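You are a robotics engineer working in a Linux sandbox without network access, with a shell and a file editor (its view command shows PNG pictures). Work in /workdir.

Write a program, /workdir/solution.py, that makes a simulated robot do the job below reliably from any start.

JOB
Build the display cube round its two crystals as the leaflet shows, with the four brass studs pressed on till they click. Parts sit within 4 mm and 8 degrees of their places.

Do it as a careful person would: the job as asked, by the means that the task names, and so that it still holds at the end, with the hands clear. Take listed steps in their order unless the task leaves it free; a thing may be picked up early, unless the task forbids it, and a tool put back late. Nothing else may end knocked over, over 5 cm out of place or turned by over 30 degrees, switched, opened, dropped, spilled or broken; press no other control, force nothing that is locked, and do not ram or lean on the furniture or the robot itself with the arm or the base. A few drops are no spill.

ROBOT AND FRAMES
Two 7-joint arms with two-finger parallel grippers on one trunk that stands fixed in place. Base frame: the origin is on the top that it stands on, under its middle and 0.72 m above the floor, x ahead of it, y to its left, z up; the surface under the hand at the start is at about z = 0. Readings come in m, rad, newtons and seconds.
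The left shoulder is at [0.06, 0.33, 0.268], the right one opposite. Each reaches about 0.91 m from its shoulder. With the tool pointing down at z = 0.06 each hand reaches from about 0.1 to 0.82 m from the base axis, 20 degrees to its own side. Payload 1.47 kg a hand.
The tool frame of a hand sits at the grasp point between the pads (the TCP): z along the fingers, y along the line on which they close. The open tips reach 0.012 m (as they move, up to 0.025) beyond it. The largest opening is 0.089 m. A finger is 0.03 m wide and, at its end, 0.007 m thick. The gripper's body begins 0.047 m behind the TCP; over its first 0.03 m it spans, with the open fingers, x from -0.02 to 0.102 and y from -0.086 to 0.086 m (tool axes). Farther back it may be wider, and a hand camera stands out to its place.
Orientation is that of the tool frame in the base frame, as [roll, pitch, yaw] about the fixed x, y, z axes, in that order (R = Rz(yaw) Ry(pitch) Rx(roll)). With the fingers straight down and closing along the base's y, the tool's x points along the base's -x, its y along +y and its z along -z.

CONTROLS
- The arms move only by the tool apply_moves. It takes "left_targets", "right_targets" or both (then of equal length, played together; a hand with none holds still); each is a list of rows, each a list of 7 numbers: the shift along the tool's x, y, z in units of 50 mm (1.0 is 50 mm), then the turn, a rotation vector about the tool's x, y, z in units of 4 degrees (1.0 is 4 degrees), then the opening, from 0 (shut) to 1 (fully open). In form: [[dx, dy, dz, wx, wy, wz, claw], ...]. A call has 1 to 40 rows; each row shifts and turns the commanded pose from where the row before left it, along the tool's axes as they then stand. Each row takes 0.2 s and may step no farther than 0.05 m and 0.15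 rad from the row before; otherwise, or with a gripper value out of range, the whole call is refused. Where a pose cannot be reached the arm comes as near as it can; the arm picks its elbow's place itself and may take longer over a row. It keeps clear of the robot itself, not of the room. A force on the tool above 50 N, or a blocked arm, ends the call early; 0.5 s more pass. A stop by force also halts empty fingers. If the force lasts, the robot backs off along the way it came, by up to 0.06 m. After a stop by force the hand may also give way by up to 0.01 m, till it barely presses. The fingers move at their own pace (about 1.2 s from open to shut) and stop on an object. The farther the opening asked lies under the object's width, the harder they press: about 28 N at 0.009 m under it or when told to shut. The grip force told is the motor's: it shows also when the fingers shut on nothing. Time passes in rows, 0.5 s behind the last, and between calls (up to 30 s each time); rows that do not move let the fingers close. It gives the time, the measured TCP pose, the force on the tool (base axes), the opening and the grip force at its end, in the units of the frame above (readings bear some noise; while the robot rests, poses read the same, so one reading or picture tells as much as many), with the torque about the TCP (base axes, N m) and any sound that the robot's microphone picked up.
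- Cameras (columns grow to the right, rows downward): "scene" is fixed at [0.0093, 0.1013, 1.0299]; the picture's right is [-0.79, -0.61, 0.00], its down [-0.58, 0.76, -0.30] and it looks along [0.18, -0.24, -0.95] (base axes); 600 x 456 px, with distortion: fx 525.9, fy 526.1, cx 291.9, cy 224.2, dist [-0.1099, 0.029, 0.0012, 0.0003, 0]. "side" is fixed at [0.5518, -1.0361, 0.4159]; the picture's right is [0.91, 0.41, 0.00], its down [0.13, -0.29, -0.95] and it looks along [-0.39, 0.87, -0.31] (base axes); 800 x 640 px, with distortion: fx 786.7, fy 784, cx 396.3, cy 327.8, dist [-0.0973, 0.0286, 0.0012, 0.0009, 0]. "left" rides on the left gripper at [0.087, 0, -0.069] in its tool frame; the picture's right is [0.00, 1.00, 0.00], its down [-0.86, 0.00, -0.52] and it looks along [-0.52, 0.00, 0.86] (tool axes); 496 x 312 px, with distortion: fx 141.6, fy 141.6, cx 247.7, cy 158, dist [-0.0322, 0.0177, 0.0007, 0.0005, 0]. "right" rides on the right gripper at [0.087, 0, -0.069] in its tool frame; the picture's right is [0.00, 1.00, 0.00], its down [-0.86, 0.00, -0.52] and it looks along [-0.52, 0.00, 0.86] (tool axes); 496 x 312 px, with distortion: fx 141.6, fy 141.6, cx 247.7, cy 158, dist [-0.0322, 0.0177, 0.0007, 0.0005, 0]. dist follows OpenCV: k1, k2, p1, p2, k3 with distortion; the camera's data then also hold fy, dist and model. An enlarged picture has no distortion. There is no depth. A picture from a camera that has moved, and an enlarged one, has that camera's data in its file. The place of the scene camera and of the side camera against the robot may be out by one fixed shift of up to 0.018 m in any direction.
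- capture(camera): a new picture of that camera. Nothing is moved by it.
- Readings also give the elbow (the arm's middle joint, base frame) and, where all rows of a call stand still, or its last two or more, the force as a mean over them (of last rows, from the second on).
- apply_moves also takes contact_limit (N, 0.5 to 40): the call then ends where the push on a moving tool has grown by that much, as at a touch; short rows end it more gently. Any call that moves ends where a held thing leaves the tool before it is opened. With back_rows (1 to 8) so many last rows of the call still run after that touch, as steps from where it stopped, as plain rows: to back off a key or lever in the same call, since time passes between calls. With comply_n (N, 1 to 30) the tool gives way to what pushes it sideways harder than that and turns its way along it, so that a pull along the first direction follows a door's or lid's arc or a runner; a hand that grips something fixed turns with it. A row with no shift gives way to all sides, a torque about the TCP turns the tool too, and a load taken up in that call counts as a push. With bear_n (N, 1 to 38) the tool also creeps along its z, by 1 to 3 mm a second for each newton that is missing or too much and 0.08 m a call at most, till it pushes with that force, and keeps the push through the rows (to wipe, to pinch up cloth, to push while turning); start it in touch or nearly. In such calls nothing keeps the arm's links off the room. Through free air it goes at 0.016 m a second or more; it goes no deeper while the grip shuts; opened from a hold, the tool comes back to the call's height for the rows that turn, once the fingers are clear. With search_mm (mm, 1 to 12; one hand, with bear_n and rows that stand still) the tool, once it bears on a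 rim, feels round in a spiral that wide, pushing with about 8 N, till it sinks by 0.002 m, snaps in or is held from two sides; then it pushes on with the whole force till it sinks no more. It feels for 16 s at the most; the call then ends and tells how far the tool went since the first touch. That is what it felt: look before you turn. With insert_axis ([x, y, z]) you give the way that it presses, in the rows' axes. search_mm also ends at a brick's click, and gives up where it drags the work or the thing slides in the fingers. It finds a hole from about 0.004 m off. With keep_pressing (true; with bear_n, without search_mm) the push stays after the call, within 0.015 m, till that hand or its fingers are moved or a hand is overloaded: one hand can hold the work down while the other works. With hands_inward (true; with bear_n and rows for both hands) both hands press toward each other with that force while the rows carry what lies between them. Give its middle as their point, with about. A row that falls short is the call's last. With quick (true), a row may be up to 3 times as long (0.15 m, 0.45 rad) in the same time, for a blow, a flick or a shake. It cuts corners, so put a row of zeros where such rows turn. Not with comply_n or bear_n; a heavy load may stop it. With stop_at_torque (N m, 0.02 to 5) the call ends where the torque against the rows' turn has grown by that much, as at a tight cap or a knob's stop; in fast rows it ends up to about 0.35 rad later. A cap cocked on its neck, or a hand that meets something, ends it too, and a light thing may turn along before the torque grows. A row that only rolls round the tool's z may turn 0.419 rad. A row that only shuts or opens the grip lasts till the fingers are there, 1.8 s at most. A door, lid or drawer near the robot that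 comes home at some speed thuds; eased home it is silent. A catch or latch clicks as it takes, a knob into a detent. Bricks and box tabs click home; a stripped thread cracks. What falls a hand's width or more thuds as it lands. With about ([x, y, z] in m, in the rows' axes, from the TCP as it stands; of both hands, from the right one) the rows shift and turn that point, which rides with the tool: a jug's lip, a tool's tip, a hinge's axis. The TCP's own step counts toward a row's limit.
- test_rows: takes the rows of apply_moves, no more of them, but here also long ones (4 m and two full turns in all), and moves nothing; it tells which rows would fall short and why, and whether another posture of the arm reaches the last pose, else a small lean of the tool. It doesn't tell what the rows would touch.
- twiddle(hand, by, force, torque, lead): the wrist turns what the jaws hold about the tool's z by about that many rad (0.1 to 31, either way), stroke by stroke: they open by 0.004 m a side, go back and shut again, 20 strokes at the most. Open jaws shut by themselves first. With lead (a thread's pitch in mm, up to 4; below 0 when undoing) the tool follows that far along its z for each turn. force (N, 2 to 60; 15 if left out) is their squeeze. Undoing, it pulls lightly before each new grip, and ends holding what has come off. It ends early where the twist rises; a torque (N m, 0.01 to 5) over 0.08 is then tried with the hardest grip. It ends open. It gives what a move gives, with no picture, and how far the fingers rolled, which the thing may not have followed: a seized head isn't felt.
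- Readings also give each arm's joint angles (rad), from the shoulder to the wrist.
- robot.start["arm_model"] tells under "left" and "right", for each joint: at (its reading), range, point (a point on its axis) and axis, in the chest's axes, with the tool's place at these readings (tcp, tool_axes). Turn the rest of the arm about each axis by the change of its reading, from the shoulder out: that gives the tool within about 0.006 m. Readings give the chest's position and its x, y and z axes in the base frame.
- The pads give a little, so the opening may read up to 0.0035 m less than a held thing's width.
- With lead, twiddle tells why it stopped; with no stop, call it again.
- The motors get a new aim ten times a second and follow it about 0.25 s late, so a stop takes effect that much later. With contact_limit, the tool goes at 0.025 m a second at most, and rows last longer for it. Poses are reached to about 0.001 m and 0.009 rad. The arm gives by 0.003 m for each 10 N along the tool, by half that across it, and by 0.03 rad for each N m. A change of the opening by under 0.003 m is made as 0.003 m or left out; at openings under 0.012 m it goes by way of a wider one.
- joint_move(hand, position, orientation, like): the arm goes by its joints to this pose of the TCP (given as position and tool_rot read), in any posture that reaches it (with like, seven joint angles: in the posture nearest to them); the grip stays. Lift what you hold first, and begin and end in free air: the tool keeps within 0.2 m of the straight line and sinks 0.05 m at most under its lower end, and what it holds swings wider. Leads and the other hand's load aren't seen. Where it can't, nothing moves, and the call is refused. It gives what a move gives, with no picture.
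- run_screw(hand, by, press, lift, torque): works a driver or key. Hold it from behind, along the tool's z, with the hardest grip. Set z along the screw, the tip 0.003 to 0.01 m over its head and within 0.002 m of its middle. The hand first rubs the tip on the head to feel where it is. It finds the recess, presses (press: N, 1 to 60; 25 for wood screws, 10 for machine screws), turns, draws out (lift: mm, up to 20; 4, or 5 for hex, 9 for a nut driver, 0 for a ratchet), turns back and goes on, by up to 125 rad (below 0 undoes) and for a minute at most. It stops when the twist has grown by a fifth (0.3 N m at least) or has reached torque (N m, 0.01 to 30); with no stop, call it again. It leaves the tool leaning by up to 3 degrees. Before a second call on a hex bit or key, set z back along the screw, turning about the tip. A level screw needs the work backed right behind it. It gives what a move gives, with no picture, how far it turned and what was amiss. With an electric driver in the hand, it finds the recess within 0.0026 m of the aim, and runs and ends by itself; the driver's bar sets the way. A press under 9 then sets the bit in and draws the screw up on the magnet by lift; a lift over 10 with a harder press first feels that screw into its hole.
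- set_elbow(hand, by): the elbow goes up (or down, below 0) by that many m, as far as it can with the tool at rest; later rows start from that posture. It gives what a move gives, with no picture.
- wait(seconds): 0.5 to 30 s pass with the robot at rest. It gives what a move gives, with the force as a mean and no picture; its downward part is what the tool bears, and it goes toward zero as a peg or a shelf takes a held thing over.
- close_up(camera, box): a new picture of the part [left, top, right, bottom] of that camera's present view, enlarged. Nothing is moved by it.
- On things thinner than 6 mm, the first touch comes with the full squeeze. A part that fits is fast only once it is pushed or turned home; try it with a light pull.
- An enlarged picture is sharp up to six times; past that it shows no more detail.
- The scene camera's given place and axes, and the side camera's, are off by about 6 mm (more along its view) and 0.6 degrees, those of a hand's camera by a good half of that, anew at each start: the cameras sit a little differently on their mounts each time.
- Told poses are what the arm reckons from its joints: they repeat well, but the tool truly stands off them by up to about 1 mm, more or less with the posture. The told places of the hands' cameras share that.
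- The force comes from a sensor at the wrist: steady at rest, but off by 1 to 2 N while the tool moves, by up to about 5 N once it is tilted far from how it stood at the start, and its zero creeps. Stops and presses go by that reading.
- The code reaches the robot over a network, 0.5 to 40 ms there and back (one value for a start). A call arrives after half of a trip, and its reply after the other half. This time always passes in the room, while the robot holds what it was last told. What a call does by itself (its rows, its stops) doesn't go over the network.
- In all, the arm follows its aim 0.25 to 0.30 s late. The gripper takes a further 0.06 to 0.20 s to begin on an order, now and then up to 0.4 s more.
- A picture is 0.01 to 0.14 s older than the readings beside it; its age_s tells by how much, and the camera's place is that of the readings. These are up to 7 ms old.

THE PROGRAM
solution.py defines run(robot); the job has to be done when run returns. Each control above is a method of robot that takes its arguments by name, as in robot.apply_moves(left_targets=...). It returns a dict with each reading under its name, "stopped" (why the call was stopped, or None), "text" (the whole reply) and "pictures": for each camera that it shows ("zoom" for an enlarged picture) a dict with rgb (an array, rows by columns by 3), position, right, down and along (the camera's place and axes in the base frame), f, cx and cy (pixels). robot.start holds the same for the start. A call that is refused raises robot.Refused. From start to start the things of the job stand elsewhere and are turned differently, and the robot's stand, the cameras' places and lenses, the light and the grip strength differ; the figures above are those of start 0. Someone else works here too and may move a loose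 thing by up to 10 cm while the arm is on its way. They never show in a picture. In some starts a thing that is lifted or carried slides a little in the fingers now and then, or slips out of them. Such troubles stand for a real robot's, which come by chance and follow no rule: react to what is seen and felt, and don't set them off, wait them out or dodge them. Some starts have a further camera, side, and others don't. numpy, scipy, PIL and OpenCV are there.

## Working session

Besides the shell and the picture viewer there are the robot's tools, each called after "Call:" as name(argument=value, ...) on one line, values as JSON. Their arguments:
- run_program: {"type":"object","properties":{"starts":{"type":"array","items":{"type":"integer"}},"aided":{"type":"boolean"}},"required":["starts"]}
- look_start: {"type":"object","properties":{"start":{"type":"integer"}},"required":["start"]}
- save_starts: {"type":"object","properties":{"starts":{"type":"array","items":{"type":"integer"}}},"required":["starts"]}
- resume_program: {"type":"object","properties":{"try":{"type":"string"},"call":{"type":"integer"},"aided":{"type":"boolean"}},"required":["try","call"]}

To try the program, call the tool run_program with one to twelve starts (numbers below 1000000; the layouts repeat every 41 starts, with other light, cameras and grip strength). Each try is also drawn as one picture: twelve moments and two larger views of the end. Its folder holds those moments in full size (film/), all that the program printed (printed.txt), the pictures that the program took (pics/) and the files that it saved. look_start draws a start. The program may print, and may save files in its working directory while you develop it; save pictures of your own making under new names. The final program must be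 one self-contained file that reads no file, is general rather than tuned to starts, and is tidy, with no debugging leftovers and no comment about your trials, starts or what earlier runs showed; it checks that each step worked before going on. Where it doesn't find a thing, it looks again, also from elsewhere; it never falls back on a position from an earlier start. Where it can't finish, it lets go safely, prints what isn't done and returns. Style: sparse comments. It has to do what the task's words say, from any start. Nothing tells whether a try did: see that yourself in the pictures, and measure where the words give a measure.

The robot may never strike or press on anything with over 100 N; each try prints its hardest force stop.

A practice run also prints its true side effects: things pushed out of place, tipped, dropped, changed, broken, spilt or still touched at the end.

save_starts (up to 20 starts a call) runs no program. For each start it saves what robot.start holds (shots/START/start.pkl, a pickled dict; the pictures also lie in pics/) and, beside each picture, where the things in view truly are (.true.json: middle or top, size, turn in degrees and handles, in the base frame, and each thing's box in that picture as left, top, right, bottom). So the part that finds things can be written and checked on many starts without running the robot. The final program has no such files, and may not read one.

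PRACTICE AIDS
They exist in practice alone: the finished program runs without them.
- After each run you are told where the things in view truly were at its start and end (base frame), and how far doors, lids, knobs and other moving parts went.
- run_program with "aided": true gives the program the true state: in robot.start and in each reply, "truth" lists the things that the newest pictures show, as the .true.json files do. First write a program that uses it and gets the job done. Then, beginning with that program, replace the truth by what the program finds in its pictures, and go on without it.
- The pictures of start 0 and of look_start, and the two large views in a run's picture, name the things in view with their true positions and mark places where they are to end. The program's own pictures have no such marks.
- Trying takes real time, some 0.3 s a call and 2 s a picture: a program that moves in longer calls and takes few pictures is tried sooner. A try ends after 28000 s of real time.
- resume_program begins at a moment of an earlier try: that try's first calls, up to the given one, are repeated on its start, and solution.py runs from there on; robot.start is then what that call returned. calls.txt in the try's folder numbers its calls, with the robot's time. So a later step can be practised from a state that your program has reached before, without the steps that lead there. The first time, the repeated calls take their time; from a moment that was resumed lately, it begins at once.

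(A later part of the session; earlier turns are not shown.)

```bash
cd /workdir && sed -n 1180,1640p final_c.py
```

```text
    def carry_plan(self, part, target, arms, level, relay=False):
        """The best way to pick the part such that the same grip can also set it down at target."""
        kind, best, price = part.kind, None, np.inf
        for tilt in kind.all_tilts if relay or level == AWKWARD else kind.tilts:
            for arm in arms:
                for rank, grip in enumerate([*kind.grips, *(kind.spare_grips if relay else ())]):
                    extra = 2 * abs(tilt) + .5 * rank
                    pick = extra + .4 < price and self.way(arm, part, part.pose, grip, self.yaws(grip.yaw, level),
                                                           tilt, level)
                    if not pick or pick.cost + extra + .2 > price:
                        continue
                    yaws = self.yaws(None if relay and not kind.upright_pane else grip.yaw)
                    place = self.way(arm, part, target, grip, yaws, tilt, min(level, TIGHT))
                    if place and pick.cost + place.cost + extra < price:
                        best, price = pick, pick.cost + place.cost + extra
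        return best

    def free_spots(self, part):
        """Open places on the table, first those that a hand can come to in the most ways; for a pane, the rack's."""
        if part.kind.upright_pane:
            taken = [p.at for p in self.parts if p.kind in PANES and p is not part]
            slots = [self.the(RACK).pose @ slot for slot in SLOTS] * (part.kind is LYING)
            return [slot for slot in slots if all(norm(slot[:3, 3] - at) > .03 for at in taken)]
        x, y = np.meshgrid(np.arange(-.42, .48, .02), np.arange(-.5, -.14, .02))
        spots = put(self.the(SHEET).pose, np.c_[x.ravel(), y.ravel(), np.full(x.size, .004)])
        things = self.obstacles(part)
        room = np.min([distance(b, spots) for b in things + self.stand], 0) - part.kind.radius
        folded = np.min([norm(spots[:, :2] - at) for at in ([0, 0], *[a.kin.shoulder[:2] for a in self.arms])], 0)
        worth = np.minimum(room, .06) + .3 * np.minimum(folded, .22) - .05 * norm(spots - self.the(PLINTH).at)
        chosen = []
        for k in np.argsort(-worth):
            if room[k] > .02 and len(chosen) < 12 and all(norm(spots[k] - spots[c]) > .05 for c in chosen):
                chosen.append(k)
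        turns = [down(yaw, tilt) for yaw in self.yaws(None)[::2] for tilt in (-.3, 0, .5, .9)]
        spaces = [Space(arm, things, .05, other=self.resting(arm.other)) for arm in self.builders]
        for k in chosen:
            goals = [frame(spots[k] + .03 * UP, R) for R in turns]
            ways = {i for space in spaces for i, _, _ in space.postures(goals, self.resting(self.arms[0]))}
            worth[k] += .15 * len(ways) / len(turns)
        return [flat(*spots[k, :2]) for k in sorted(chosen, key=lambda k: -worth[k])[:6]]

    def in_reach(self, part, level):
        return any(self.way(arm, part, part.pose, grip, self.yaws(grip.yaw, level), tilt, level)
                   for tilt in part.kind.all_tilts for arm in self.arms
                   for grip in [*part.kind.grips, *part.kind.spare_grips])

    def relay_plan(self, part, target, level):
        """For a part that no one grip can bring to its place: a way to pick it, and a spot to take it from anew."""
        home = part.pose
        for spot in self.free_spots(part) if self.in_reach(part, level) else ():
            part.pose = spot
            onward = part.kind is LYING or self.carry_plan(part, target, self.builders, level)
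            part.pose = home
            pick = onward and self.carry_plan(part, spot, self.arms, level, relay=True)
            if pick:
                return pick, spot
        return None, None

    def plan(self, parts, target):
        """One of the parts, a way to pick it, and the spot where it must first be set down, if any."""
        for level in (ROOMY, TIGHT, AWKWARD):
            for part in parts:
                pick = self.carry_plan(part, target, self.builders, level)
                if pick:
                    return part, pick, None
            for part in parts:
                pick, spot = self.relay_plan(part, target, level)
                if pick:
                    return part, pick, spot
        raise OutOfReach(parts[0])

    def shift_plan(self, part, spots):
        """The part, a way to pick it, and one of the spots to take it to."""
        for level in (ROOMY, TIGHT, AWKWARD):
            for spot in spots if self.in_reach(part, level) else ():
                pick = self.carry_plan(part, spot, self.arms, level, relay=True)
                if pick:
                    return part, pick, spot
        raise OutOfReach(part)

    def turn_plan(self, part):
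        """A way to pick a fallen part, a spot for it, and the hand's tilt there that turns it toward upright, if any."""
        (grip,), spots = part.kind.grips, self.free_spots(part)
        tilts = np.linspace(0 if grip.corner else -.42, 1.08, 7)
        turns = {(a, np.clip(b - a, -part.kind.lean, part.kind.lean)) for a in tilts for b in tilts if a != b}
        for start, turn in sorted(turns, key=lambda t: (-round(abs(t[1]), 3), t[1] < 0, abs(t[0]))):
            for level, arm in [(level, arm) for level in (ROOMY, TIGHT, AWKWARD) for arm in self.builders]:
                yaws = self.yaws(None, level) if part.kind.round else [np.pi * (turn < 0)]
                pick = self.way(arm, part, part.pose, grip, yaws, start, level)
                for spot in spots[:3] if pick else ():
                    if self.way(arm, part, spot, grip, self.yaws(None), start + turn):
                        return part, pick, spot, start + turn
        return *self.shift_plan(part, spots), None

    def stroke_way(self, strokes, demerits, gap, things, pushed=()):
        """Picks among strokes of the finger tips (steps by ways): the arm, its posture above, the start and the end."""
        for arm in self.arms:
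            before, during = (Space(arm, blocks, gap, margin=.0015, other=self.resting(arm.other))
                              for blocks in ([*things, *pushed], things))
            room = np.min([before.hand_room(strokes[0]), *map(during.hand_room, strokes)], 0)
            free = np.flatnonzero((room > 0) & arm.allows(strokes[0]))
            free = free[np.argsort(demerits[free])[:30]]
            for i, q, _ in sorted(before.postures(strokes[0, free], arm.q), key=lambda f: f[2] + .05 * f[0])[:10]:
                start, stop = strokes[[0, -1], free[i]]
                above, there = before.slide(q, moved(start, .06 * UP)), during.slide(q, stop)
                if above is not None and there is not None and during.slide(there, moved(stop, .06 * UP)) is not None:
                    return arm, above, start, stop
        return None

    def shove_plan(self, part):
        """A stroke of the shut finger tips that pushes a small part toward the open, and the part's pose after it."""
        others, radius = self.obstacles(part, part.at[2] + .002), part.kind.radius
        trails = part.at + circle(1, 0, n=16)[:, None] * np.linspace(0, .07, 8)[:, None]
        low, high = (np.min([distance(b, trails + z * UP) for b in others + self.stand], 0) for z in (.008, .08))
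        worth = np.minimum(low, .04) + np.minimum(high, .12)
        worth[np.minimum.accumulate(low, 1) < min(low[0, 0], radius) - .001] = 0
        gains = worth[:, 2:] - worth[0, 0] - .1 * norm(trails[:, 2:] - part.at)
        yaws = self.yaws(None, TIGHT)
        square = [down(yaw, tilt) for tilt in STEEP for yaw in yaws]
        rolled = [down(yaw, tilt) @ rot([roll, 0, 0])
                  for roll, tilt, yaw in product((.35, -.35, .65, -.65), (0, .35, -.35, .65, -.65, .95), yaws)]
        hands = [np.array([frame(.003 * UP - R @ fingertip(R), R) for R in turns]) for turns in (square, rolled)]
        tries = product(hands, (.018, .011), (0, .005, -.005, .009, -.009))
        for (tools, back, aside), k in product(tries, np.argsort(-gains.max(1))[:np.sum(gains.max(1) > 0)]):
            end = trails[k, 2 + gains[k].argmax()]
            heading = unit(end - part.at)
            points = np.linspace(part.at - (radius + back) * heading, end - .018 * heading, 6)
            strokes = np.array([frame(p + aside * np.cross(UP, heading)) @ tools for p in points])
            askew = np.abs(np.sin(2 * np.arcsin((tools[:, :3, 1] @ heading).clip(-1, 1))))
            way = self.stroke_way(strokes, askew + lean_of(-tools.T), 0, others, part.blocks())
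            if way:
                return *way, moved(part.pose, end - part.at)
        return None

    def drag_plan(self, part):
        """A stroke that drags a fallen pane by its face to where a hand can take it, and the pane's pose after it."""
        home, others = part.pose, self.obstacles(part)
        middle, slope = frame(put(home, PANE_HEIGHT / 2 * UP)), np.cross(UP, home[:3, 0]) * np.sign(home[2, 0])
        turns = [down(yaw, tilt) for tilt in (0, .4, -.4, .8) for yaw in self.yaws(None)]
        tools = middle @ frame(R=rot(slope)) @ [frame(GLASS / 2 * UP - R @ fingertip(R, DRAG_GAP), R) for R in turns]
        for shift in np.vstack([circle(r, 0, n=12) for r in (.025, .045, .07, .1, .14)]):
            steps = np.array([frame(shift * t) for t in np.linspace(0, 1, 8)])
            room = Space.apart(np.array([put(T @ home, LYING.balls()[:, :3]) for T in steps]), 0, others + self.stand)
            if room.min() > min(room[0], 0) - .004:
                part.pose = steps[-1] @ home
                way = self.in_reach(part, ROOMY) and self.stroke_way(steps[:, None] @ tools, np.arange(len(tools)),
                                                                     DRAG_GAP, others)
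                end, part.pose = part.pose, home
                if way:
                    return *way, end
        return None


# ---------------------------------------------------------------- finding things in pictures

CELL = .005
GRID = np.stack(np.meshgrid(np.arange(-.25, 1.0, CELL), np.arange(-1.0, 1.0, CELL), [0.0]), -1)[:, :, 0]
SURFACE = {PLINTH: FLOOR, RACK: RACK_FLOOR, TOP: GLASS}
TABLE = vec(.06, -.15, 4.7)
TINTS = {  # red, blue and brightness against the table's, and their spreads
    PLINTH: ((-.1, .17, -.6), (.07, .08, .45)), RACK: ((.16, -.22, .3), (.07, .11, .45)),
    TOP: ((-.17, .11, .3), (.06, .07, .45)), SHEET: ((-.075, .11, .28), (.04, .05, .3))}


def hidden(eye, points, balls):
    """Which points lie behind any of the balls, seen from eye."""
    rays, centres = (points - eye).astype(np.float32), (balls[:, :3] - eye).astype(np.float32)
    along = unit(rays) @ centres.T
    aside = (centres ** 2).sum(1) - along ** 2
    return ((along > 0) & (along < norm(rays)[:, None] + balls[:, 3]) & (aside < balls[:, 3] ** 2)).any(1)


def in_sight(view, points, balls):
    eye = view.T[:3, 3]
    seen = ~hidden(eye, points, balls)
    for solid, T in gripper_screens(view):
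        seen &= ~solid.hides(put(inv(T), points), put(inv(T), eye))
    return seen


def silhouette(view, solids, pose, margin=0.0):
    mask = np.zeros(view.rgb.shape[:2], np.uint8)
    for solid in solids:
        points = round_about(put(pose, solid.rings.reshape(-1, 3)), margin)
        if (put(inv(view.T), points)[:, 2] > .01).all():
            cv2.fillConvexPoly(mask, cv2.convexHull(view.pixels(points).round().astype(np.int32)), 1)
    return mask > 0


class Look:
    """A picture, where the robot leaves it open, and its colours against the table's."""

    def __init__(self, view, balls, table=None):
        self.view = view
        uv = np.stack(np.meshgrid(*[np.arange(1.5, n, 4) for n in view.size]), -1)
        self.ground = view.on_level(uv, 0.0).reshape(*uv.shape[:2], 3)
        seen = in_sight(view, self.ground.reshape(-1, 3), balls).reshape(uv.shape[:2])
        view.open = self.fine(cv2.erode(seen.astype(np.float32), np.ones((3, 3)))) > .5
        tone = np.dstack([*view.chroma(), np.log(cv2.GaussianBlur(view.layer("bright"), (0, 0), .7) + 14)])
        if table is None:
            samples = self.coarse(tone)[seen & (norm((self.ground[..., :2] - [.22, 0]) / [.24, .6]) < 1)]
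            table = np.median(np.vstack([samples, TABLE]), 0)
            for width in (.07, .05, .04):
                alike = samples[norm(samples[:, :2] - table[:2]) < width]
                table = np.median(alike, 0) if len(alike) > 20 else table
        self.table, self.tone = table, (tone - table).astype(np.float32)

    def fine(self, image):
        return cv2.resize(image.astype(np.float32), self.view.rgb.shape[1::-1])

    def coarse(self, image):
        return cv2.resize(image.astype(np.float32), self.ground.shape[1::-1], interpolation=cv2.INTER_AREA)

    def likeness(self, centre, spread):
        return np.exp(-.25 * (((self.tone - centre) / spread) ** 2).sum(-1) ** 1.5).astype(np.float32)

    def from_above(self, image, z):
        uv = self.view.pixels(GRID + z * UP).astype(np.float32)
        return cv2.remap(image * self.view.open, uv[..., 0], uv[..., 1], cv2.INTER_LINEAR)

    def blobs(self, bare, z=0.0):
        """Patches of a bare surface at height z that differ in colour from what is round them: kind, pixels, middle."""
        tone, share, table = self.coarse(self.tone), self.coarse(bare), np.median(self.tone[bare], 0) if z else 0
        for spread in (3, 1.5, 1):
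            weight = share * np.exp(-norm((tone - table) / vec(.04, .05, .25) / spread) ** 2 / 2) + 1e-6
            total = cv2.GaussianBlur(weight, (0, 0), 5)[..., None]
            table = cv2.GaussianBlur(tone * weight[..., None], (0, 0), 5) / total
        red, blue, bright = np.moveaxis(cv2.GaussianBlur(self.tone - self.fine(table), (0, 0), 1), -1, 0)
        cool = (blue - red > .11 - np.maximum(bright - .2, 0) / 3) & (np.abs(blue + red - .1) < .16)
        tints = {TALL: (blue > .3) & (red > .08), STUD: red - blue > .22, CLIP: cool & (bright > -.35)}
        for kind, tint in tints.items():
            tint = cv2.morphologyEx((tint & bare).astype(np.uint8), cv2.MORPH_CLOSE, np.ones((3, 3)))
            _, labels, stats, middles = cv2.connectedComponentsWithStats(tint)
            depths = put(inv(self.view.T), self.view.on_level(middles, z + .012))[:, 2]
            areas = stats[:, cv2.CC_STAT_AREA] * (depths / self.view.f[0]) ** 2
            for k in np.flatnonzero((areas[1:] > 6e-5) & (areas[1:] < 3e-3)) + 1:
                yield SQUAT if kind is STUD and areas[k] > 6.5e-4 else kind, labels == k, middles[k]


def patches(kind):
    """Level oblongs (z, size x, size y, middle y, weight) that show the kind's colour, or the table round it."""
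    if kind is SHEET:
        found = [(0, .42, .04, -.12, -1.5)]
        for z in (.02, .06, .11, .18):
            y = put(LEAFLET, [0, z / LEAFLET[2, 1], 0])[1]
            found += [(z, .42, .025, y, 2), (z, .5, .025, y, -1)]
        return found
    x, y, *_ = kind.body[0]
    return [(SURFACE[kind], *patch) for patch in ((x, y, 0, 2), (x + .05, y + .05, 0, -1))]


def scan(kind, looks, allowed, count=4):
    """The poses on the table at which the pictures show most of the kind's colour and least round it."""
    shapes = patches(kind)
    evidence = [look.likeness(*TINTS[kind]) - look.likeness(0, (.045, .055, .5)) for look in looks]
    maps = {}
    for z in {s[0] for s in shapes}:
        seen = sum(look.from_above(np.ones_like(e), z) for look, e in zip(looks, evidence))
        maps[z] = sum(look.from_above(e, z) for look, e in zip(looks, evidence)) / np.maximum(seen, 1)
    reach = int((kind.radius + .05) / CELL)
    cells = np.stack(np.meshgrid(*[np.arange(-reach, reach + 1) * CELL] * 2), -1)
    yaws = np.radians(np.arange(-165, -14, 5) if kind is SHEET else np.arange(0, 180, 5))
    scores = []
    for yaw in yaws:
        local = cells @ rz(yaw)[:2, :2]
        kernels = {z: sum(w * (np.abs(local - [0, y]) < vec(sx, sy) / 2).all(-1)
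                          for level, sx, sy, y, w in shapes if level == z).astype(np.float32) for z in maps}
        scores.append(sum(cv2.filter2D(maps[z], -1, k, borderType=cv2.BORDER_CONSTANT) for z, k in kernels.items())
                      / sum(np.abs(k).sum() for k in kernels.values()))
    best, turn = np.where(allowed, np.max(scores, 0), -1), np.argmax(scores, 0)
    found = []
    for _ in range(count):
        k = np.unravel_index(best.argmax(), best.shape)
        found.append((best[k], flat(*GRID[k][:2], yaws[turn[k]])))
        best[norm(GRID - GRID[k]) < .05] = -1
    return found


Sighting = namedtuple("Sighting", "merit kind pose")


def align(kind, views, pose, reach, step, turns=None, screens=()):
    """Seeks a part near pose by its edges; turns are in degrees, and all round if left out."""
    if turns is None:
        turns = [0] if kind.round else np.arange(0, 360, min(80 * step / kind.radius, 15))
    score, pose = sweep(kind.shape, views, pose, reach, step, np.radians(turns), screens)
    give = (2 * step, 2 * step, 1e-5, 1e-5, 1e-5, 1e-5 if kind.round else .06)
    windows = (.001 + 1.2 * step, .0008 + .7 * step, .001 + .5 * step)
    pose, quality = fit(kind.shape, views, pose, give, windows, screens)
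    return Sighting(score * quality, kind, pose)


def align_in_each(kind, views, pose, turns, screens):
    """As align, for close views that may be a little at odds with each other."""
    pose = align(kind, views, pose, .015, min(.001 + .03 * kind.radius, .002), turns, screens).pose
    found = []
    for ends, turns in [(0, (-12, 0, 12)), (np.pi, (-12, 0, 12))] if kind.lean and not kind.round else [(0, [0])]:
        each = [align(kind, [view], pose @ flat(0, 0, ends), .003, .001, turns, screens) for view in views]
        found.append(Sighting(np.mean([s.merit for s in each]), kind, between(each[0].pose, each[-1].pose, .5)))
    return max(found, key=lambda s: s.merit)


def align_freely(seen, views, screens):
    """Improves a sighting of a part that may not rest on level ground, but on an edge or against one."""
    shape, found = seen.kind.shape, [seen]
    give = (.004, .004, .004, *((.15, .15, 1e-5) if seen.kind.round else (1e-5, .15, .1)))
    for rise in (0, .007):
        _, pose = sweep(shape, views, moved(seen.pose, rise * UP), .006, .002, screens=screens)
        pose, quality = fit(shape, views, pose, give, (.005, .004, .003, .002, .0015), screens)
        if pose[2, 3] > seen.pose[2, 3] - .002:
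            merit = quality * sweep(shape, views, pose, 0, .001, screens=screens)[0]
            found.append(Sighting(merit * (.9 - .15 * seen.kind.round - .5 * lean_of(pose)), seen.kind, pose))
    return max(found, key=lambda s: s.merit)


def seek_plinth(view, pose):
    """The plinth's pose as told by a camera whose mount may be well off, in depth too; and the fit's quality."""
    best = pose, 0.0
    for rise in (0, .005, -.005, .01, -.01, .015, -.015):
        _, start = sweep(PLINTH.shape, [view], moved(pose, rise * UP), .024, .003, np.radians([-4, 0, 4]))
        found = fit(PLINTH.shape, [view], start, (.01, .01, .006, .01, .01, .05), (.006, .004, .003, .002, .001))
        best = max(best, found, key=lambda f: f[1])
        if best[1] > .85:
            break
    return best


def seek_lying(views, near, reach, rng):
    """A random search, in all six freedoms, for a side pane: a patch that is greener than what lies round it."""
    middle, steps = PANE_HEIGHT / 2, np.linspace(-1, 1, 7)
    rim = vec(*[(0, y * .045, t * .04, 0, y, 0) for y in (-1, 1) for t in steps],
              *[(0, t * (.02 if z > 0 else .036), z * middle, 0, 0, z) for z in (-1, 1) for t in steps])
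    tabs = np.outer([-1, 1] * 2, [0, TAB_Y, 0]) + [0, 0, middle + .0045]
    corners = LYING.shape.corners - middle * UP
    count = 20000
    R = (rot(rng.normal(0, [.4, .4, 0], (count, 3))) @ rot(np.outer(rng.uniform(0, 2 * np.pi, count), UP))
         @ rot(np.outer(rng.random(count) < .8, [0, np.pi / 2, 0])))
    p = near + rng.uniform(-reach, reach, (count, 3))
    p[:, 2] = rng.uniform(0, .015, count) - (R[:, 2] @ corners.T).min(1)
    greens = [cv2.GaussianBlur(view.layer("green"), (0, 0), 1) for view in views]
    for width in np.geomspace(.02, .003, 20):
        pairs = [np.vstack([rim[:, :3] + s * width * rim[:, 3:], tabs * [1, .5 - s / 2, 1]]) for s in (-1, 1)]
        points, scores = np.einsum("nij,skj->snki", R, vec(*pairs)) + p[:, None], 0
        for view, green in zip(views, greens):
            uv = view.pixels(points)
            u, v = np.moveaxis(np.clip(uv.round(), 0, view.size - 1).astype(int), -1, 0)
            step = np.clip((green[v[0], u[0]] - green[v[1], u[1]]) / 8, -1, np.r_[np.ones(len(rim)), [3] * len(tabs)])
            scores += (step * view.inside(uv).all(0)).mean(1) / len(views)
        lowest = p[:, 2] + (R[:, 2] @ corners.T).min(1)
        best = np.argsort(-scores + 20 * np.maximum(np.abs(lowest - .015) - .017, 0))[:100]
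        found, score = frame(p[best[0]], R[best[0]]) @ frame(-middle * UP), scores[best[0]]
        quarters = np.outer(rng.choice(4, 2000, p=[.7, .1, .1, .1]), [np.pi / 2, 0, 0])
        R = np.repeat(R[best], 20, 0) @ rot(quarters) @ rot(rng.normal(0, 9 * width, (2000, 3)))
        p = np.repeat(p[best], 20, 0) + rng.normal(0, .35 * width, (2000, 3))
    return score, found


def slide_between(shape, pose, before, after):
    """How far a held part has sunk between two pictures from the hand, and how alike they then are."""
    fingers = silhouette(before, [solid for solid, _ in gripper_screens(before)[1:]], before.tool, .0008)
    v, u = 2 * np.array(np.nonzero((silhouette(before, shape.solids, pose, .0008) & ~fingers)[::2, ::2]))
    if len(v) < 50:
        return 0.0, 0.0
    eye, rays = before.T[:3, 3], before.rays(np.c_[u, v])
    depth = np.min([solid.depths(put(inv(pose), eye), rays @ pose[:3, :3]) for solid in shape.solids], 0)
    hit = depth < 1
    u, v, points = u[hit], v[hit], eye + rays[hit] * depth[hit, None]
    old, new = (np.sqrt(norm(view.slopes("any", 1.5)[1])) for view in (before, after))
    slides, alike = np.arange(-.004, .0201, .00025), []
    for slide in slides:
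        x, y = before.pixels(points - slide * UP).round().clip(0, before.size - 1).astype(int).T
        alike.append(np.corrcoef(old[v, u], new[y, x])[0, 1])
    best = np.argmax(np.nan_to_num(alike) - 5 * np.abs(slides))
    return slides[best], alike[best]


# ---------------------------------------------------------------- moving about

class Mover(Bench):
    def space(self, arm, margin):
        load = None
        if arm.load:
            load = arm.load.part.kind.balls()
            load[:, :3] = put(arm.load.pose, load[:, :3])
        return Space(arm, self.obstacles(arm.load and arm.load.part), load=load, margin=margin)

    def confirm_hold(self, arm):
        if arm.load and not arm.holding():
            part, arm.load = arm.load.part, None
            part.pose = flat(*arm.T[:2, 3])
            raise Dropped(part)

    def travel(self, arm, posture):
        """Takes the arm, with what it holds, to this posture by a clear route."""
        for _ in range(4):
            path = (self.space(arm, .012).route(arm.q, posture, self.rng)
                    or self.space(arm, .006).route(arm.q, posture, self.rng))
            if path is None:
                break
            there = arm.swing(path, self.space(arm, .006))
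            self.confirm_hold(arm)
            if there:
                return
        arm.shunned.append(posture)
        raise NoWay(f"the {arm.name} arm finds no way")

    def rise(self, arm):
        """Takes the hand straight up from among the things, as far as that is clear."""
        for height in (.2, .16, .12):
            goal = moved(arm.T, (height - arm.T[2, 3]) * UP)
            if height > arm.T[2, 3] + .01 and self.space(arm, 0).slide(arm.q, goal) is not None:
                arm.glide(goal)
                return

    def make_room(self, arm):
        rest = self.resting(arm.other)
        if np.abs(arm.other.q - rest).max() > .2:
            if Space(arm.other, []).room(rest)[0] < .01:
                self.travel(arm, self.resting(arm))
            self.travel(arm.other, rest)

    def send(self, arm, posture, gap=MAX_GAP):
        """Takes an empty hand to a posture; first its fingers are set, where nothing is in their way."""
        self.make_room(arm)
        swept = np.vstack([hand_balls(g) for g in np.linspace(arm.gap, gap, 7)])
        if Space.apart(put(arm.T, swept[None, :, :3]), swept[:, 3], self.obstacles())[0] < .004:
            self.rise(arm)
        if abs(gap - arm.claw * MAX_GAP) > .0005:
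            arm.grip(gap)
        self.travel(arm, posture)

    def stations(self, arm):
        """Postures from which the camera sees the plinth from all round, from near and far."""
        space = Space(arm, self.obstacles(), MAX_GAP, margin=.012, other=self.resting(arm.other))
        near, over, far = (0, vec(.05, 0, .085)), (.6, vec(0, 0, .15)), (.3, vec(-.05, 0, .29))
        chosen = []
        for k, first in enumerate((near, over, far, near, over, near, far, over)):
            goals = [frame(self.the(PLINTH).at + (RIM + rise) * UP - R @ back, R)
                     for tilt, back in (first, near, over) for rise in (0, .04)
                     for R in [down(k * np.pi / 4 + d, tilt) for d in (0, .3, -.3)]]
            found = space.postures(goals, chosen[-1] if chosen else arm.q)
            chosen += [min(found, key=lambda f: f[2] + .1 * f[0])[1]] if found else []
        return chosen

    def calibrate(self, arm):
        """Finds how the hand's camera sits on its mount, by looking at the plinth from several sides."""
        plinth = self.the(PLINTH)
        stations = self.stations(arm)
        if len(stations) < 4:
            return
        sights, known, height = [], plinth.pose, 0.0
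        for k, posture in enumerate(sorted(stations, key=lambda q: q[6])):
            self.send(arm, posture)
            view = arm.zoom(round_about(plinth.corners(), .012))
            pose, quality = seek_plinth(view, moved(plinth.pose, height * UP))
            if quality > .7:
                sights.append((view, match(PLINTH.shape, view, pose, .001)))
                plinth.pose, height = flat(*pose[:2, 3], yaw_of(pose)), pose[2, 3]
            elif k > len(sights) or len(stations) == 4:
                raise Lost(plinth)
        spread = vec(.004, .004, .006, .008, .008, .008, .01, .01, .001, .002, .002, .05)
```

```bash
cd /workdir && sed -n 1640,2060p final_c.py
```

```text
        spread = vec(.004, .004, .006, .008, .008, .008, .01, .01, .001, .002, .002, .05)

        def errors(x):
            pose, mount = plinth.pose @ nudge(x[6:] * spread[6:]), nudge(x[:6] * spread[:6])
            return np.concatenate([.3 * x] + [.3 * misfit(v, pose, m, v.told @ mount) for v, m in sights])

        best = least_squares(errors, np.zeros(12), loss="soft_l1", f_scale=.5)
        if np.percentile(np.abs(best.fun), 85) > .3 * 1.6:
            raise Lost(plinth)
        arm.mount = best.x[:6] * spread[:6]
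        seen = plinth.pose @ nudge(best.x[6:] * spread[6:])
        shift = seen[:3, 3] - known[:3, 3]
        if not self.builders or norm(shift) > .005:
            shift[:2] = 0
        arm.bias = arm.bias + shift
        arm.T, arm.aim = moved(arm.T, -shift), moved(arm.aim, -shift)
        plinth.pose = flat(*(seen[:3, 3] - shift)[:2], yaw_of(seen))
        self.builders.append(arm)


# ---------------------------------------------------------------- looking round

BIG, PANES, CRYSTALS = (PLINTH, RACK, TOP), (MIRROR, SIDE), (TALL, SQUAT)
SMALL = (*CRYSTALS, STUD, CLIP)


class Finder(Mover):
    tours = -1

    def look(self, view, table=None):
        return Look(view, self.blinds(view), table)

    def first_look(self):
        """Finds the leaflet, which marks out the work place."""
        looks = [self.look(View(self.robot.start["pictures"][a.name], a)) for a in self.arms]
        looks.append(self.look(View(self.robot.start["pictures"]["scene"])))
        ahead = norm((GRID[..., :2] - [.3, 0]) / [.4, .8]) < 1
        plinth = scan(PLINTH, looks, ahead, 1)[0][1]
        found = [sweep(SHEET.shape, [look.view for look in looks], pose, (.1, .03), .01, np.radians(range(-8, 9, 2)))
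                 for _, pose in scan(SHEET, looks, ahead & (norm(GRID - plinth[:3, 3]) < .6), 3)]
        self.parts.append(Part(SHEET, max(found, key=lambda f: f[0])[1]))

    def in_view(self, view, cells, posture=None):
        """Which of these places on the table the camera shows well."""
        eye = view.T[:3, 3]
        seen = view.inside(view.pixels(cells), 8) & (norm(cells - eye) < 1.6 * eye[2])
        seen &= in_sight(view, cells, self.blinds(view, posture) + [0, 0, 0, .012])
        for part in self.parts:
            if part.kind.height > .06 and not self.holder(part):
                seen &= ~part.kind.shape.bulk.hides(put(inv(part.pose), cells), put(inv(part.pose), eye))
        return seen

    def next_outlook(self, cells, wanted, used):
        """The arm and posture whose camera shows most of what is wanted, from a place not used yet."""
        sheet, best = self.the(SHEET).pose @ flat(*vec(.045, .04) * [0, 1, -1][self.tours % 3]), (0.0, None, None)
        for arm in self.arms:
            spots = [put(sheet, [x, y, .38]) for x in np.arange(-.3, .5, .13) for y in (-.24, -.36, -.48, -.6)]
            spots = [p for p in spots if .18 < norm(p[:2] - arm.kin.shoulder[:2]) < .56
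                     and all(norm(p - eye) > .05 for eye in used)]
            turns = [down(yaw_of(sheet) + k * np.pi / 2, .8) for k in range(4)]
            goals = [frame(p - R @ arm.eye[:3, 3], R) for p in spots for R in turns]
            tried = set()
            for i, q, cost in self.space(arm, .02).postures(goals, arm.q):
                if i not in tried:
                    tried.add(i)
                    gain = wanted @ self.in_view(arm.camera_at(goals[i]), cells, q) / (1.5 + cost)
                    best = max(best, (gain, arm, q), key=lambda b: b[0])
        return best[1:]

    def look_round(self, near=None):
        """Pictures of the work place from one outlook after another: the whole view and its enlarged parts."""
        x, y = np.meshgrid(np.arange(-.42, .56, .025), np.arange(-.68, -.04, .025))
        cells = put(self.the(SHEET).pose, np.c_[x.ravel(), y.ravel(), np.full(x.size, .005)])
        cells = cells[np.min([distance(b, cells) for b in self.stand + self.the(SHEET).blocks()], 0) > 0]
        wanted, used = np.where(cells[:, 0] > -.02, 1.0, .2), []
        if near is not None:
            wanted *= np.where(norm(cells[:, :2] - near[:2]) < .14, 1, .03)
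        for arm in self.arms:
            self.rise(arm)
        self.tours += 1
        for _ in range(9):
            arm, posture = self.next_outlook(cells, wanted, used)
            if arm is None:
                return
            used.append(put(arm.kin.fk(posture), arm.eye[:3, 3]))
            try:
                self.travel(arm, posture)
            except NoWay:
                continue
            whole = self.look(arm.view())
            seen = self.in_view(whole.view, cells)
            uv, size, tiles = whole.view.pixels(cells), whole.view.size * .36, []
            least = .02 * (wanted @ seen)
            for corner in np.stack(np.meshgrid(*[[0, .32, .64]] * 2), -1).reshape(-1, 2) * whole.view.size:
                inside = seen & ((uv > corner + 2) & (uv < corner + size - 2)).all(1)
                if wanted @ inside > least:
                    tiles.append(self.look(arm.view([*map(float, corner), *map(float, corner + size)]), whole.table))
            around = whole.view.pixels(round_about(np.vstack([cells, cells + .03 * UP]), .015))
            wanted[seen] *= np.where(whole.view.inside(around).reshape(8, -1).all(0), .15, .7)[seen]
            yield whole, tiles

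    def work_zone(self, points):
        x, y, _ = np.moveaxis(put(inv(self.the(SHEET).pose), points), -1, 0)
        return (x > -.5) & (x < .58) & (y > -.75) & (y < .06) & (points[..., 0] > -.09)

    def spot_big(self, kind, whole, tiles):
        views = [tile.view for tile in tiles]
        turns = [a + b for a in (-6, -3, 0, 3, 6) for b in range(0, 360, {PLINTH: 180, RACK: 90, TOP: 360}[kind])]
        last = [(.5, p.pose) for p in self.lost if p.kind is kind]
        for score, pose in scan(kind, [whole], self.work_zone(GRID), 2) + last:
            if score > .25:
                seen = align(kind, views, pose, .036, .004, turns)
                yield seen._replace(merit=seen.merit * np.sqrt(score))

    def spot_panes(self, rack, tiles):
        """The panes that stand in the slots of a rack at this pose."""
        for kind, slot in zip((MIRROR, SIDE, SIDE), SLOTS):
            seen = align(kind, [tile.view for tile in tiles], rack @ slot, .01, .002, (-2, 0, 2))
            if seen.merit > .2:
                yield seen._replace(pose=rack @ slot)

    def spot_small(self, tile):
        view = tile.view
        bare = view.open & (tile.fine(self.work_zone(tile.ground)) > .5)
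        for part in self.parts:
            if part.placed or part.kind.base not in SMALL:
                bare &= ~silhouette(view, part.kind.shape.bodies, part.pose, .003)
        for kind, blob, middle in tile.blobs(bare):
            at = view.on_level(middle, .55 * kind.height)[0]
            seen = align(kind, [view], flat(*at[:2]), .008, .001, [0] if kind.round else range(0, 180, 10))
            shape = silhouette(view, kind.shape.solids, seen.pose)
            if shape.any() and bare[shape].mean() > .75 and blob[shape].mean() > .22:
                yield seen._replace(merit=seen.merit * shape[blob].mean() ** 2)

    def spot_fallen(self, kind, tile):
        """Where this kind may lie, any way up: on the table or on one of the big parts."""
        view = tile.view
        for under in [None] + [p for p in self.parts if p.kind in BIG and not self.holder(p)]:
            if under is None:
                z, bare = 0.0, tile.fine(self.work_zone(tile.ground)) > .5
                covers = [(p.kind.shape.bodies, p.pose) for p in self.parts]
            else:
                z = under.at[2] + SURFACE[under.kind]
                layer = brick(*under.kind.body[0][:2], 0, .015)
                bare = silhouette(view, [layer], moved(under.pose, SURFACE[under.kind] * UP))
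                covers = [([s for s in p.kind.shape.solids if s.rings[..., 2].max() > SURFACE.get(p.kind, 0)], p.pose)
                          for p in self.parts]
            for solids, pose in covers:
                bare &= ~silhouette(view, solids, pose, .002)
            bare &= view.open
            for tint, blob, middle in tile.blobs(bare, z) if bare.sum() > 400 else ():
                if tint is kind or {tint, kind} == {STUD, SQUAT}:
                    for form in kind.forms:
                        at = view.on_level(middle, z + form.height / 2)[0]
                        seen = align(form, [view], flat(*at[:2], 0, z), .008, .002)
                        shape = silhouette(view, form.shape.solids, seen.pose)
                        yield seen._replace(merit=seen.merit * shape[blob].mean() * min(4 * blob[shape].mean(), 1))

    def screens(self, without=None):
        return [(s, p.pose) for p in self.parts if p.placed and p is not without for s in p.kind.shape.solids] + [
            (s, a.T @ a.load.pose) for a in self.arms if a.load and a.load.part is not without
            for s in a.load.part.kind.shape.solids]

    def close_views(self, kind, pose):
        """Enlarged pictures, from two sides, of where such a part may be."""
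        points = round_about(put(pose, kind.shape.corners), .025)
        at, back = points.mean(0), .075 + max(kind.radius, kind.height / 2)
        goals = [frame(at - R @ vec(0, 0, back + rise), R) for rise in (0, .05, .11, .17)
                 for tilt in (.1, .45, -.2) for R in [down(yaw, tilt) for yaw in self.yaws(None)]]
        views, screens = [], self.screens()
        for arm in sorted(self.builders, key=lambda a: norm(a.T[:3, 3] - at)):
            eyes = np.array([put(goal, arm.eye[:3, 3]) for goal in goals])
            usable = np.array([not any(s.hides(put(inv(T), [at]), put(inv(T), eye)) for s, T in screens)
                               for eye in eyes])
            space = Space(arm, self.obstacles(), MAX_GAP, margin=.012, other=self.resting(arm.other))
            while len(views) < 2:
                for view in views:
                    usable &= norm(unit(eyes - at) - unit(view.T[:3, 3] - at)) > .55
                found = [(cost + .012 * i, q) for i, q, cost in space.postures(goals, arm.q) if usable[i]]
                if not found:
                    break
                self.send(arm, min(found, key=lambda f: f[0])[1])
                views.append(arm.zoom(points))
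        return views

    def examine(self, kind, pose):
        """Looks closely for a part that rests near pose, any way up; tells whether it is there."""
        views, screens = self.close_views(kind, pose), self.screens()
        if not views:
            return False
        if kind is TOP:
            found = [align(TOP, views, moved(pose, rise * UP), .03, .003, range(-20, 21, 2), screens)
                     for rise in (0, .007, .014)]
            start, give = max(found, key=lambda s: s.merit).pose, (.004, .004, .004, .08, .08, .04)
            pose, quality = fit(TOP.shape, views, start, give, (.006, .004, .002, .001), screens)
            found = [Sighting(quality - .2, TOP, pose)]
        else:
            found = [align_in_each(form, views, pose, None if kind in SMALL else [0], screens) for form in kind.forms]
        if kind in CRYSTALS:
            found = [align_freely(seen, views, screens) for seen in found]
        merit, form, pose = max(found, key=lambda s: s.merit * (1 if s.kind.lean else .75))
        there = merit > .3 and all(norm(pose[:3, 3] - p.at) > .012 for p in self.every(kind))
        self.parts += [Part(form, pose)] * int(there)
        return there

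    def search(self, kind, outlooks):
        """Examines each spot where the pictures may show such a small part, till none is missing."""
        tried = [p.at for p in self.parts if p.kind.base in SMALL]
        for _, tiles in outlooks:
            guesses = [guess for tile in tiles for guess in self.spot_fallen(kind, tile)]
            for merit, _, pose in sorted(guesses, key=lambda s: -s.merit):
                if merit > .2 and all(norm(pose[:3, 3] - at) > .016 for at in tried):
                    tried.append(pose[:3, 3])
                    if self.examine(kind, pose) and not self.missing([kind]):
                        return

    def without_glass(self, view):
        """Shuts the leaflet and the panes that are accounted for out of a picture."""
        for part in self.parts:
            if part.kind.base in (*PANES, TOP, SHEET):
                view.open &= ~silhouette(view, part.kind.shape.bodies, part.pose, .003)
        return view

    def search_lying(self, view, near):
        """Examines the spot where this picture may show a fallen side pane."""
        score, pose = seek_lying([self.without_glass(view)], near, .2, self.rng)
        views = [self.without_glass(v) for v in self.close_views(LYING, pose)] if score > .65 else []
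        if views:
            _, pose = seek_lying(views, put(pose, PANE_HEIGHT / 2 * UP), .03, self.rng)
            pose, quality = fit(LYING.shape, views, pose, [.004] * 3 + [.06] * 3, (.005, .003, .002, .001))
            standing = flat(*pose[:2, 3], yaw_of(pose), min((0, RACK_FLOOR, FLOOR), key=lambda z: abs(z - pose[2, 3])))
            if quality > .5:
                self.parts.append(Part(LYING, pose) if lean_of(pose) > .12 else Part(SIDE, standing))

    def missing(self, kinds):
        return [kind for kind in kinds if len(self.every(kind)) < kind.count]

    def adopt(self, sightings, least):
        """Takes the best sightings for parts, as long as they are short of the kit and stand free."""
        for merit, kind, pose in sorted(sightings, key=lambda s: -s.merit):
            rivals = [p for p in self.parts if (p.kind.base in SMALL) == (kind in SMALL)]
            gaps = [.04 if kind not in SMALL else .028 if p.kind is kind else .018 for p in rivals]
            free = all(norm(pose[:3, 3] - p.at) > gap for p, gap in zip(rivals, gaps))
            if merit > least and free and self.missing([kind]):
                self.parts.append(Part(kind, pose))

    def renew_rack(self, outlooks):
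        """Finds the rack together with the panes that are still in it."""
        out = sum(p.placed or p.kind is LYING or bool(self.holder(p)) for p in self.parts if p.kind.base in PANES)
        found = []
        for whole, tiles in outlooks:
            for rack in self.spot_big(RACK, whole, tiles):
                panes = list(self.spot_panes(rack.pose, tiles))
                found += [(rack.merit + sum(p.merit for p in panes), [rack, *panes])] * (len(panes) + out == len(SLOTS))
        if found:
            self.parts = [p for p in self.parts if p.placed or self.holder(p) or p.kind not in (RACK, *PANES)]
            self.parts += [Part(s.kind, s.pose) for s in max(found, key=lambda f: f[0])[1]]

    def recognise(self, outlooks, fresh):
        """Adds the missing parts that these pictures show."""
        self.adopt([s for kind in self.missing((PLINTH, TOP)) for o in fresh for s in self.spot_big(kind, *o)], .18)
        if self.missing(PANES):
            self.renew_rack(fresh)
        if self.missing(SMALL) and not self.missing(BIG):
            self.adopt([s for _, tiles in outlooks for tile in tiles for s in self.spot_small(tile)], .28)

    def survey(self, kinds, tour, outlooks):
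        """Goes on with the tour, keeping its pictures; tells whether all parts of these kinds are then found."""
        while self.missing(kinds) and (outlook := next(tour, None)):
            outlooks.append(outlook)
            self.recognise(outlooks, [outlook])
            if self.lost and self.missing([SIDE]):
                self.search_lying(outlook[0].view, self.lost[0].at)
        return not self.missing(kinds)

    def review(self, outlooks):
        """Goes through the pictures again, now that the cameras' mounts are known."""
        sheet, known = self.the(SHEET), self.parts
        views = [tile.view for _, tiles in outlooks for tile in tiles]
        pose, quality = fit(SHEET.shape, views, sheet.pose, (.01, .01, 1e-5, 1e-5, 1e-5, .02), (.015, .01, .006))
        sheet.pose = pose if quality > .5 else sheet.pose
        self.parts = [sheet, self.the(PLINTH)]
        self.recognise(outlooks, outlooks)
        if self.missing(BIG + PANES):
            self.parts = [p for p in known if p.kind not in SMALL]
            self.recognise(outlooks, [])

    def look_for(self, kind, near=None):
        for near in (near, near, None):
            if kind in SMALL:
                self.search(kind, self.look_round(near))
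            else:
                self.survey([kind], self.look_round(near), [])
            if not self.missing([kind]):
                return
        raise Trouble(f"can't find the {kind.name}")

    def find_again(self, hints):
        """Finds the first of the lost parts, trying these poses before looking round."""
        part, kind = self.lost[0], self.lost[0].kind.base
        self.parts = [p for p in self.parts if p is not part]
        for arm in self.arms:
            self.rise(arm)
        if not any(self.examine(kind, pose) for pose in hints):
            self.look_for(kind, part.at)
        if kind is PLINTH:
            found = self.the(PLINTH)
            self.parts[self.parts.index(found)] = part
            self.shift(part, found.pose)
        del self.lost[0]

    def prepare(self):
        self.first_look()
        for _ in range(4):
            self.parts, self.builders = [self.the(SHEET)], []
            tour, outlooks = self.look_round(), []
            if not self.survey(BIG + PANES, tour, outlooks):
                continue
            try:
                for arm in self.arms:
                    self.calibrate(arm)
            except (Lost, NoWay):
                continue
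            self.review(outlooks)
            self.survey(SMALL, tour, outlooks)
            for kind in self.missing(SMALL):
                self.search(kind, outlooks)
            return
        raise Trouble("the plinth, the rack and the panes can't all be made out")


# ---------------------------------------------------------------- handling parts

class Load:
    def __init__(self, part, way, pose):
        self.part, self.way, self.pose, self.home = part, way, pose, part.pose
        self.across = 1 if way.grip.yaw == ALONG else 0  # the part's axis along which the fingers close
        self.box = self.view = self.taken = None  # a picture of it in the hand, and its pose then
        self.slide, self.fits = 0.0, False
        self.turn = np.eye(4)  # how it is to stand in its place

    def tool_at(self, place, height, aside=(0, 0)):
        """The tool's pose with the part so far above its place, and beside it."""
        return moved(place.pose() @ flat(*aside) @ self.turn @ inv(self.pose), height * UP)


class Handler(Finder):
    def sight(self, arm, part):
        """Measures a loose part from where the hand is; tells whether it is there."""
        kind = part.kind
        view = arm.zoom(round_about(part.corners(), .012))
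        turns = [0] if kind.round else np.radians(np.arange(-90, 90, 7.5) if kind is CLIP else [-4, -2, 0, 2, 4])
        reach, give = .012, (.003, .003, 1e-5, 1e-4, 1e-4, 1e-4 if kind.round else .06)
        if kind.base in CRYSTALS and part.at[2] > .005:
            give = (.003, .003, .003, *((.04, .04, 1e-4) if kind.round else (1e-4, .04, .06)))
        if kind.upright_pane:
            reach, give = (.01, 0), (.003, 1e-4, 1e-5, 1e-4, .02, .06)
        if kind is LYING:
            reach, turns, give = 0, [0], (.0007, .003, .003, .03, .007, .007)
        _, pose = sweep(kind.shape, [view], part.pose, reach, .001, turns)
        pose, quality = fit(kind.shape, [view], pose, give)
        if quality > .45:
            part.pose = pose
        return quality > .45

    def pick(self, parts, plan):
        """Takes up one of the parts as plan says; gives the arm and the rest of the plan."""
        for _ in range(5):
            part, way, *onward = plan(parts)
            parts, kind, arm = [part], part.kind, way.arm
            self.send(arm, way.posture, way.opening)
            planned = part.pose
            if not self.sight(arm, part):
                arm.barred.append(planned @ way.tool)
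                raise Lost(part)
            if norm(planned[:3, 3] - part.at) < .004 and norm(turn_between(planned, part.pose)) < .08:
                break
        goal = part.pose @ way.tool
        outside = moved(goal, way.away)
        if arm.glide(outside) and arm.glide(goal, contact_limit=6):
            arm.grip(0)
            if kind.round:
                part.pose = part.pose @ flat(0, 0, way.yaw - ACROSS)
            arm.load = Load(part, way, inv(arm.T) @ part.pose)
        if not (arm.load and arm.holding()):
            arm.load = None
            arm.barred.append(goal)
            arm.grip(way.opening)
            arm.glide(outside)
            raise Lost(part)
        self.centre_load(arm)
        arm.glide(outside, step=.012)
        self.confirm_hold(arm)
        return arm, *onward

    def centre_load(self, arm):
        """The fingers square the part up and centre it; the picture tells where along them it lies."""
        load = arm.load
        kind, side = load.part.kind, load.across
        pose = load.pose.copy()
        pose[1, 3] = inv(load.way.tool)[1, 3]
        axis = pose[:3, side] * np.sign(pose[1, side])
        if (load.way.grip.yaw is not None or kind.round) and not load.way.grip.roll:
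            pose[:3, :3] = rot(np.cross(axis, [0, 1, 0])) @ pose[:3, :3]
        load.box = arm.camera_at(arm.T).box_round(round_about(load.part.corners(), .008))
        load.view = arm.view(load.box)
        give = vec(.001, 1e-5 if kind.upright_pane else .001, 1e-5, 1e-4, 1e-4, 1e-4)
        give[side] = .0005
        seen, quality = fit(kind.shape, [load.view], arm.T @ pose, give)
        load.pose = inv(arm.T) @ seen if quality > .45 else pose
        load.taken = arm.T @ load.pose

    def check_load(self, arm):
        """Notes how far the part has slid in the fingers; of a pane it only tells whether it is as it was."""
        self.confirm_hold(arm)
        load = arm.load
        if load.part.kind is LYING:
            return self.check_swing(arm)
        view = arm.view(load.box)
        slide, alike = slide_between(load.part.kind.shape, load.taken, load.view, view)
        if alike > .3 and not load.part.kind.upright_pane:
```

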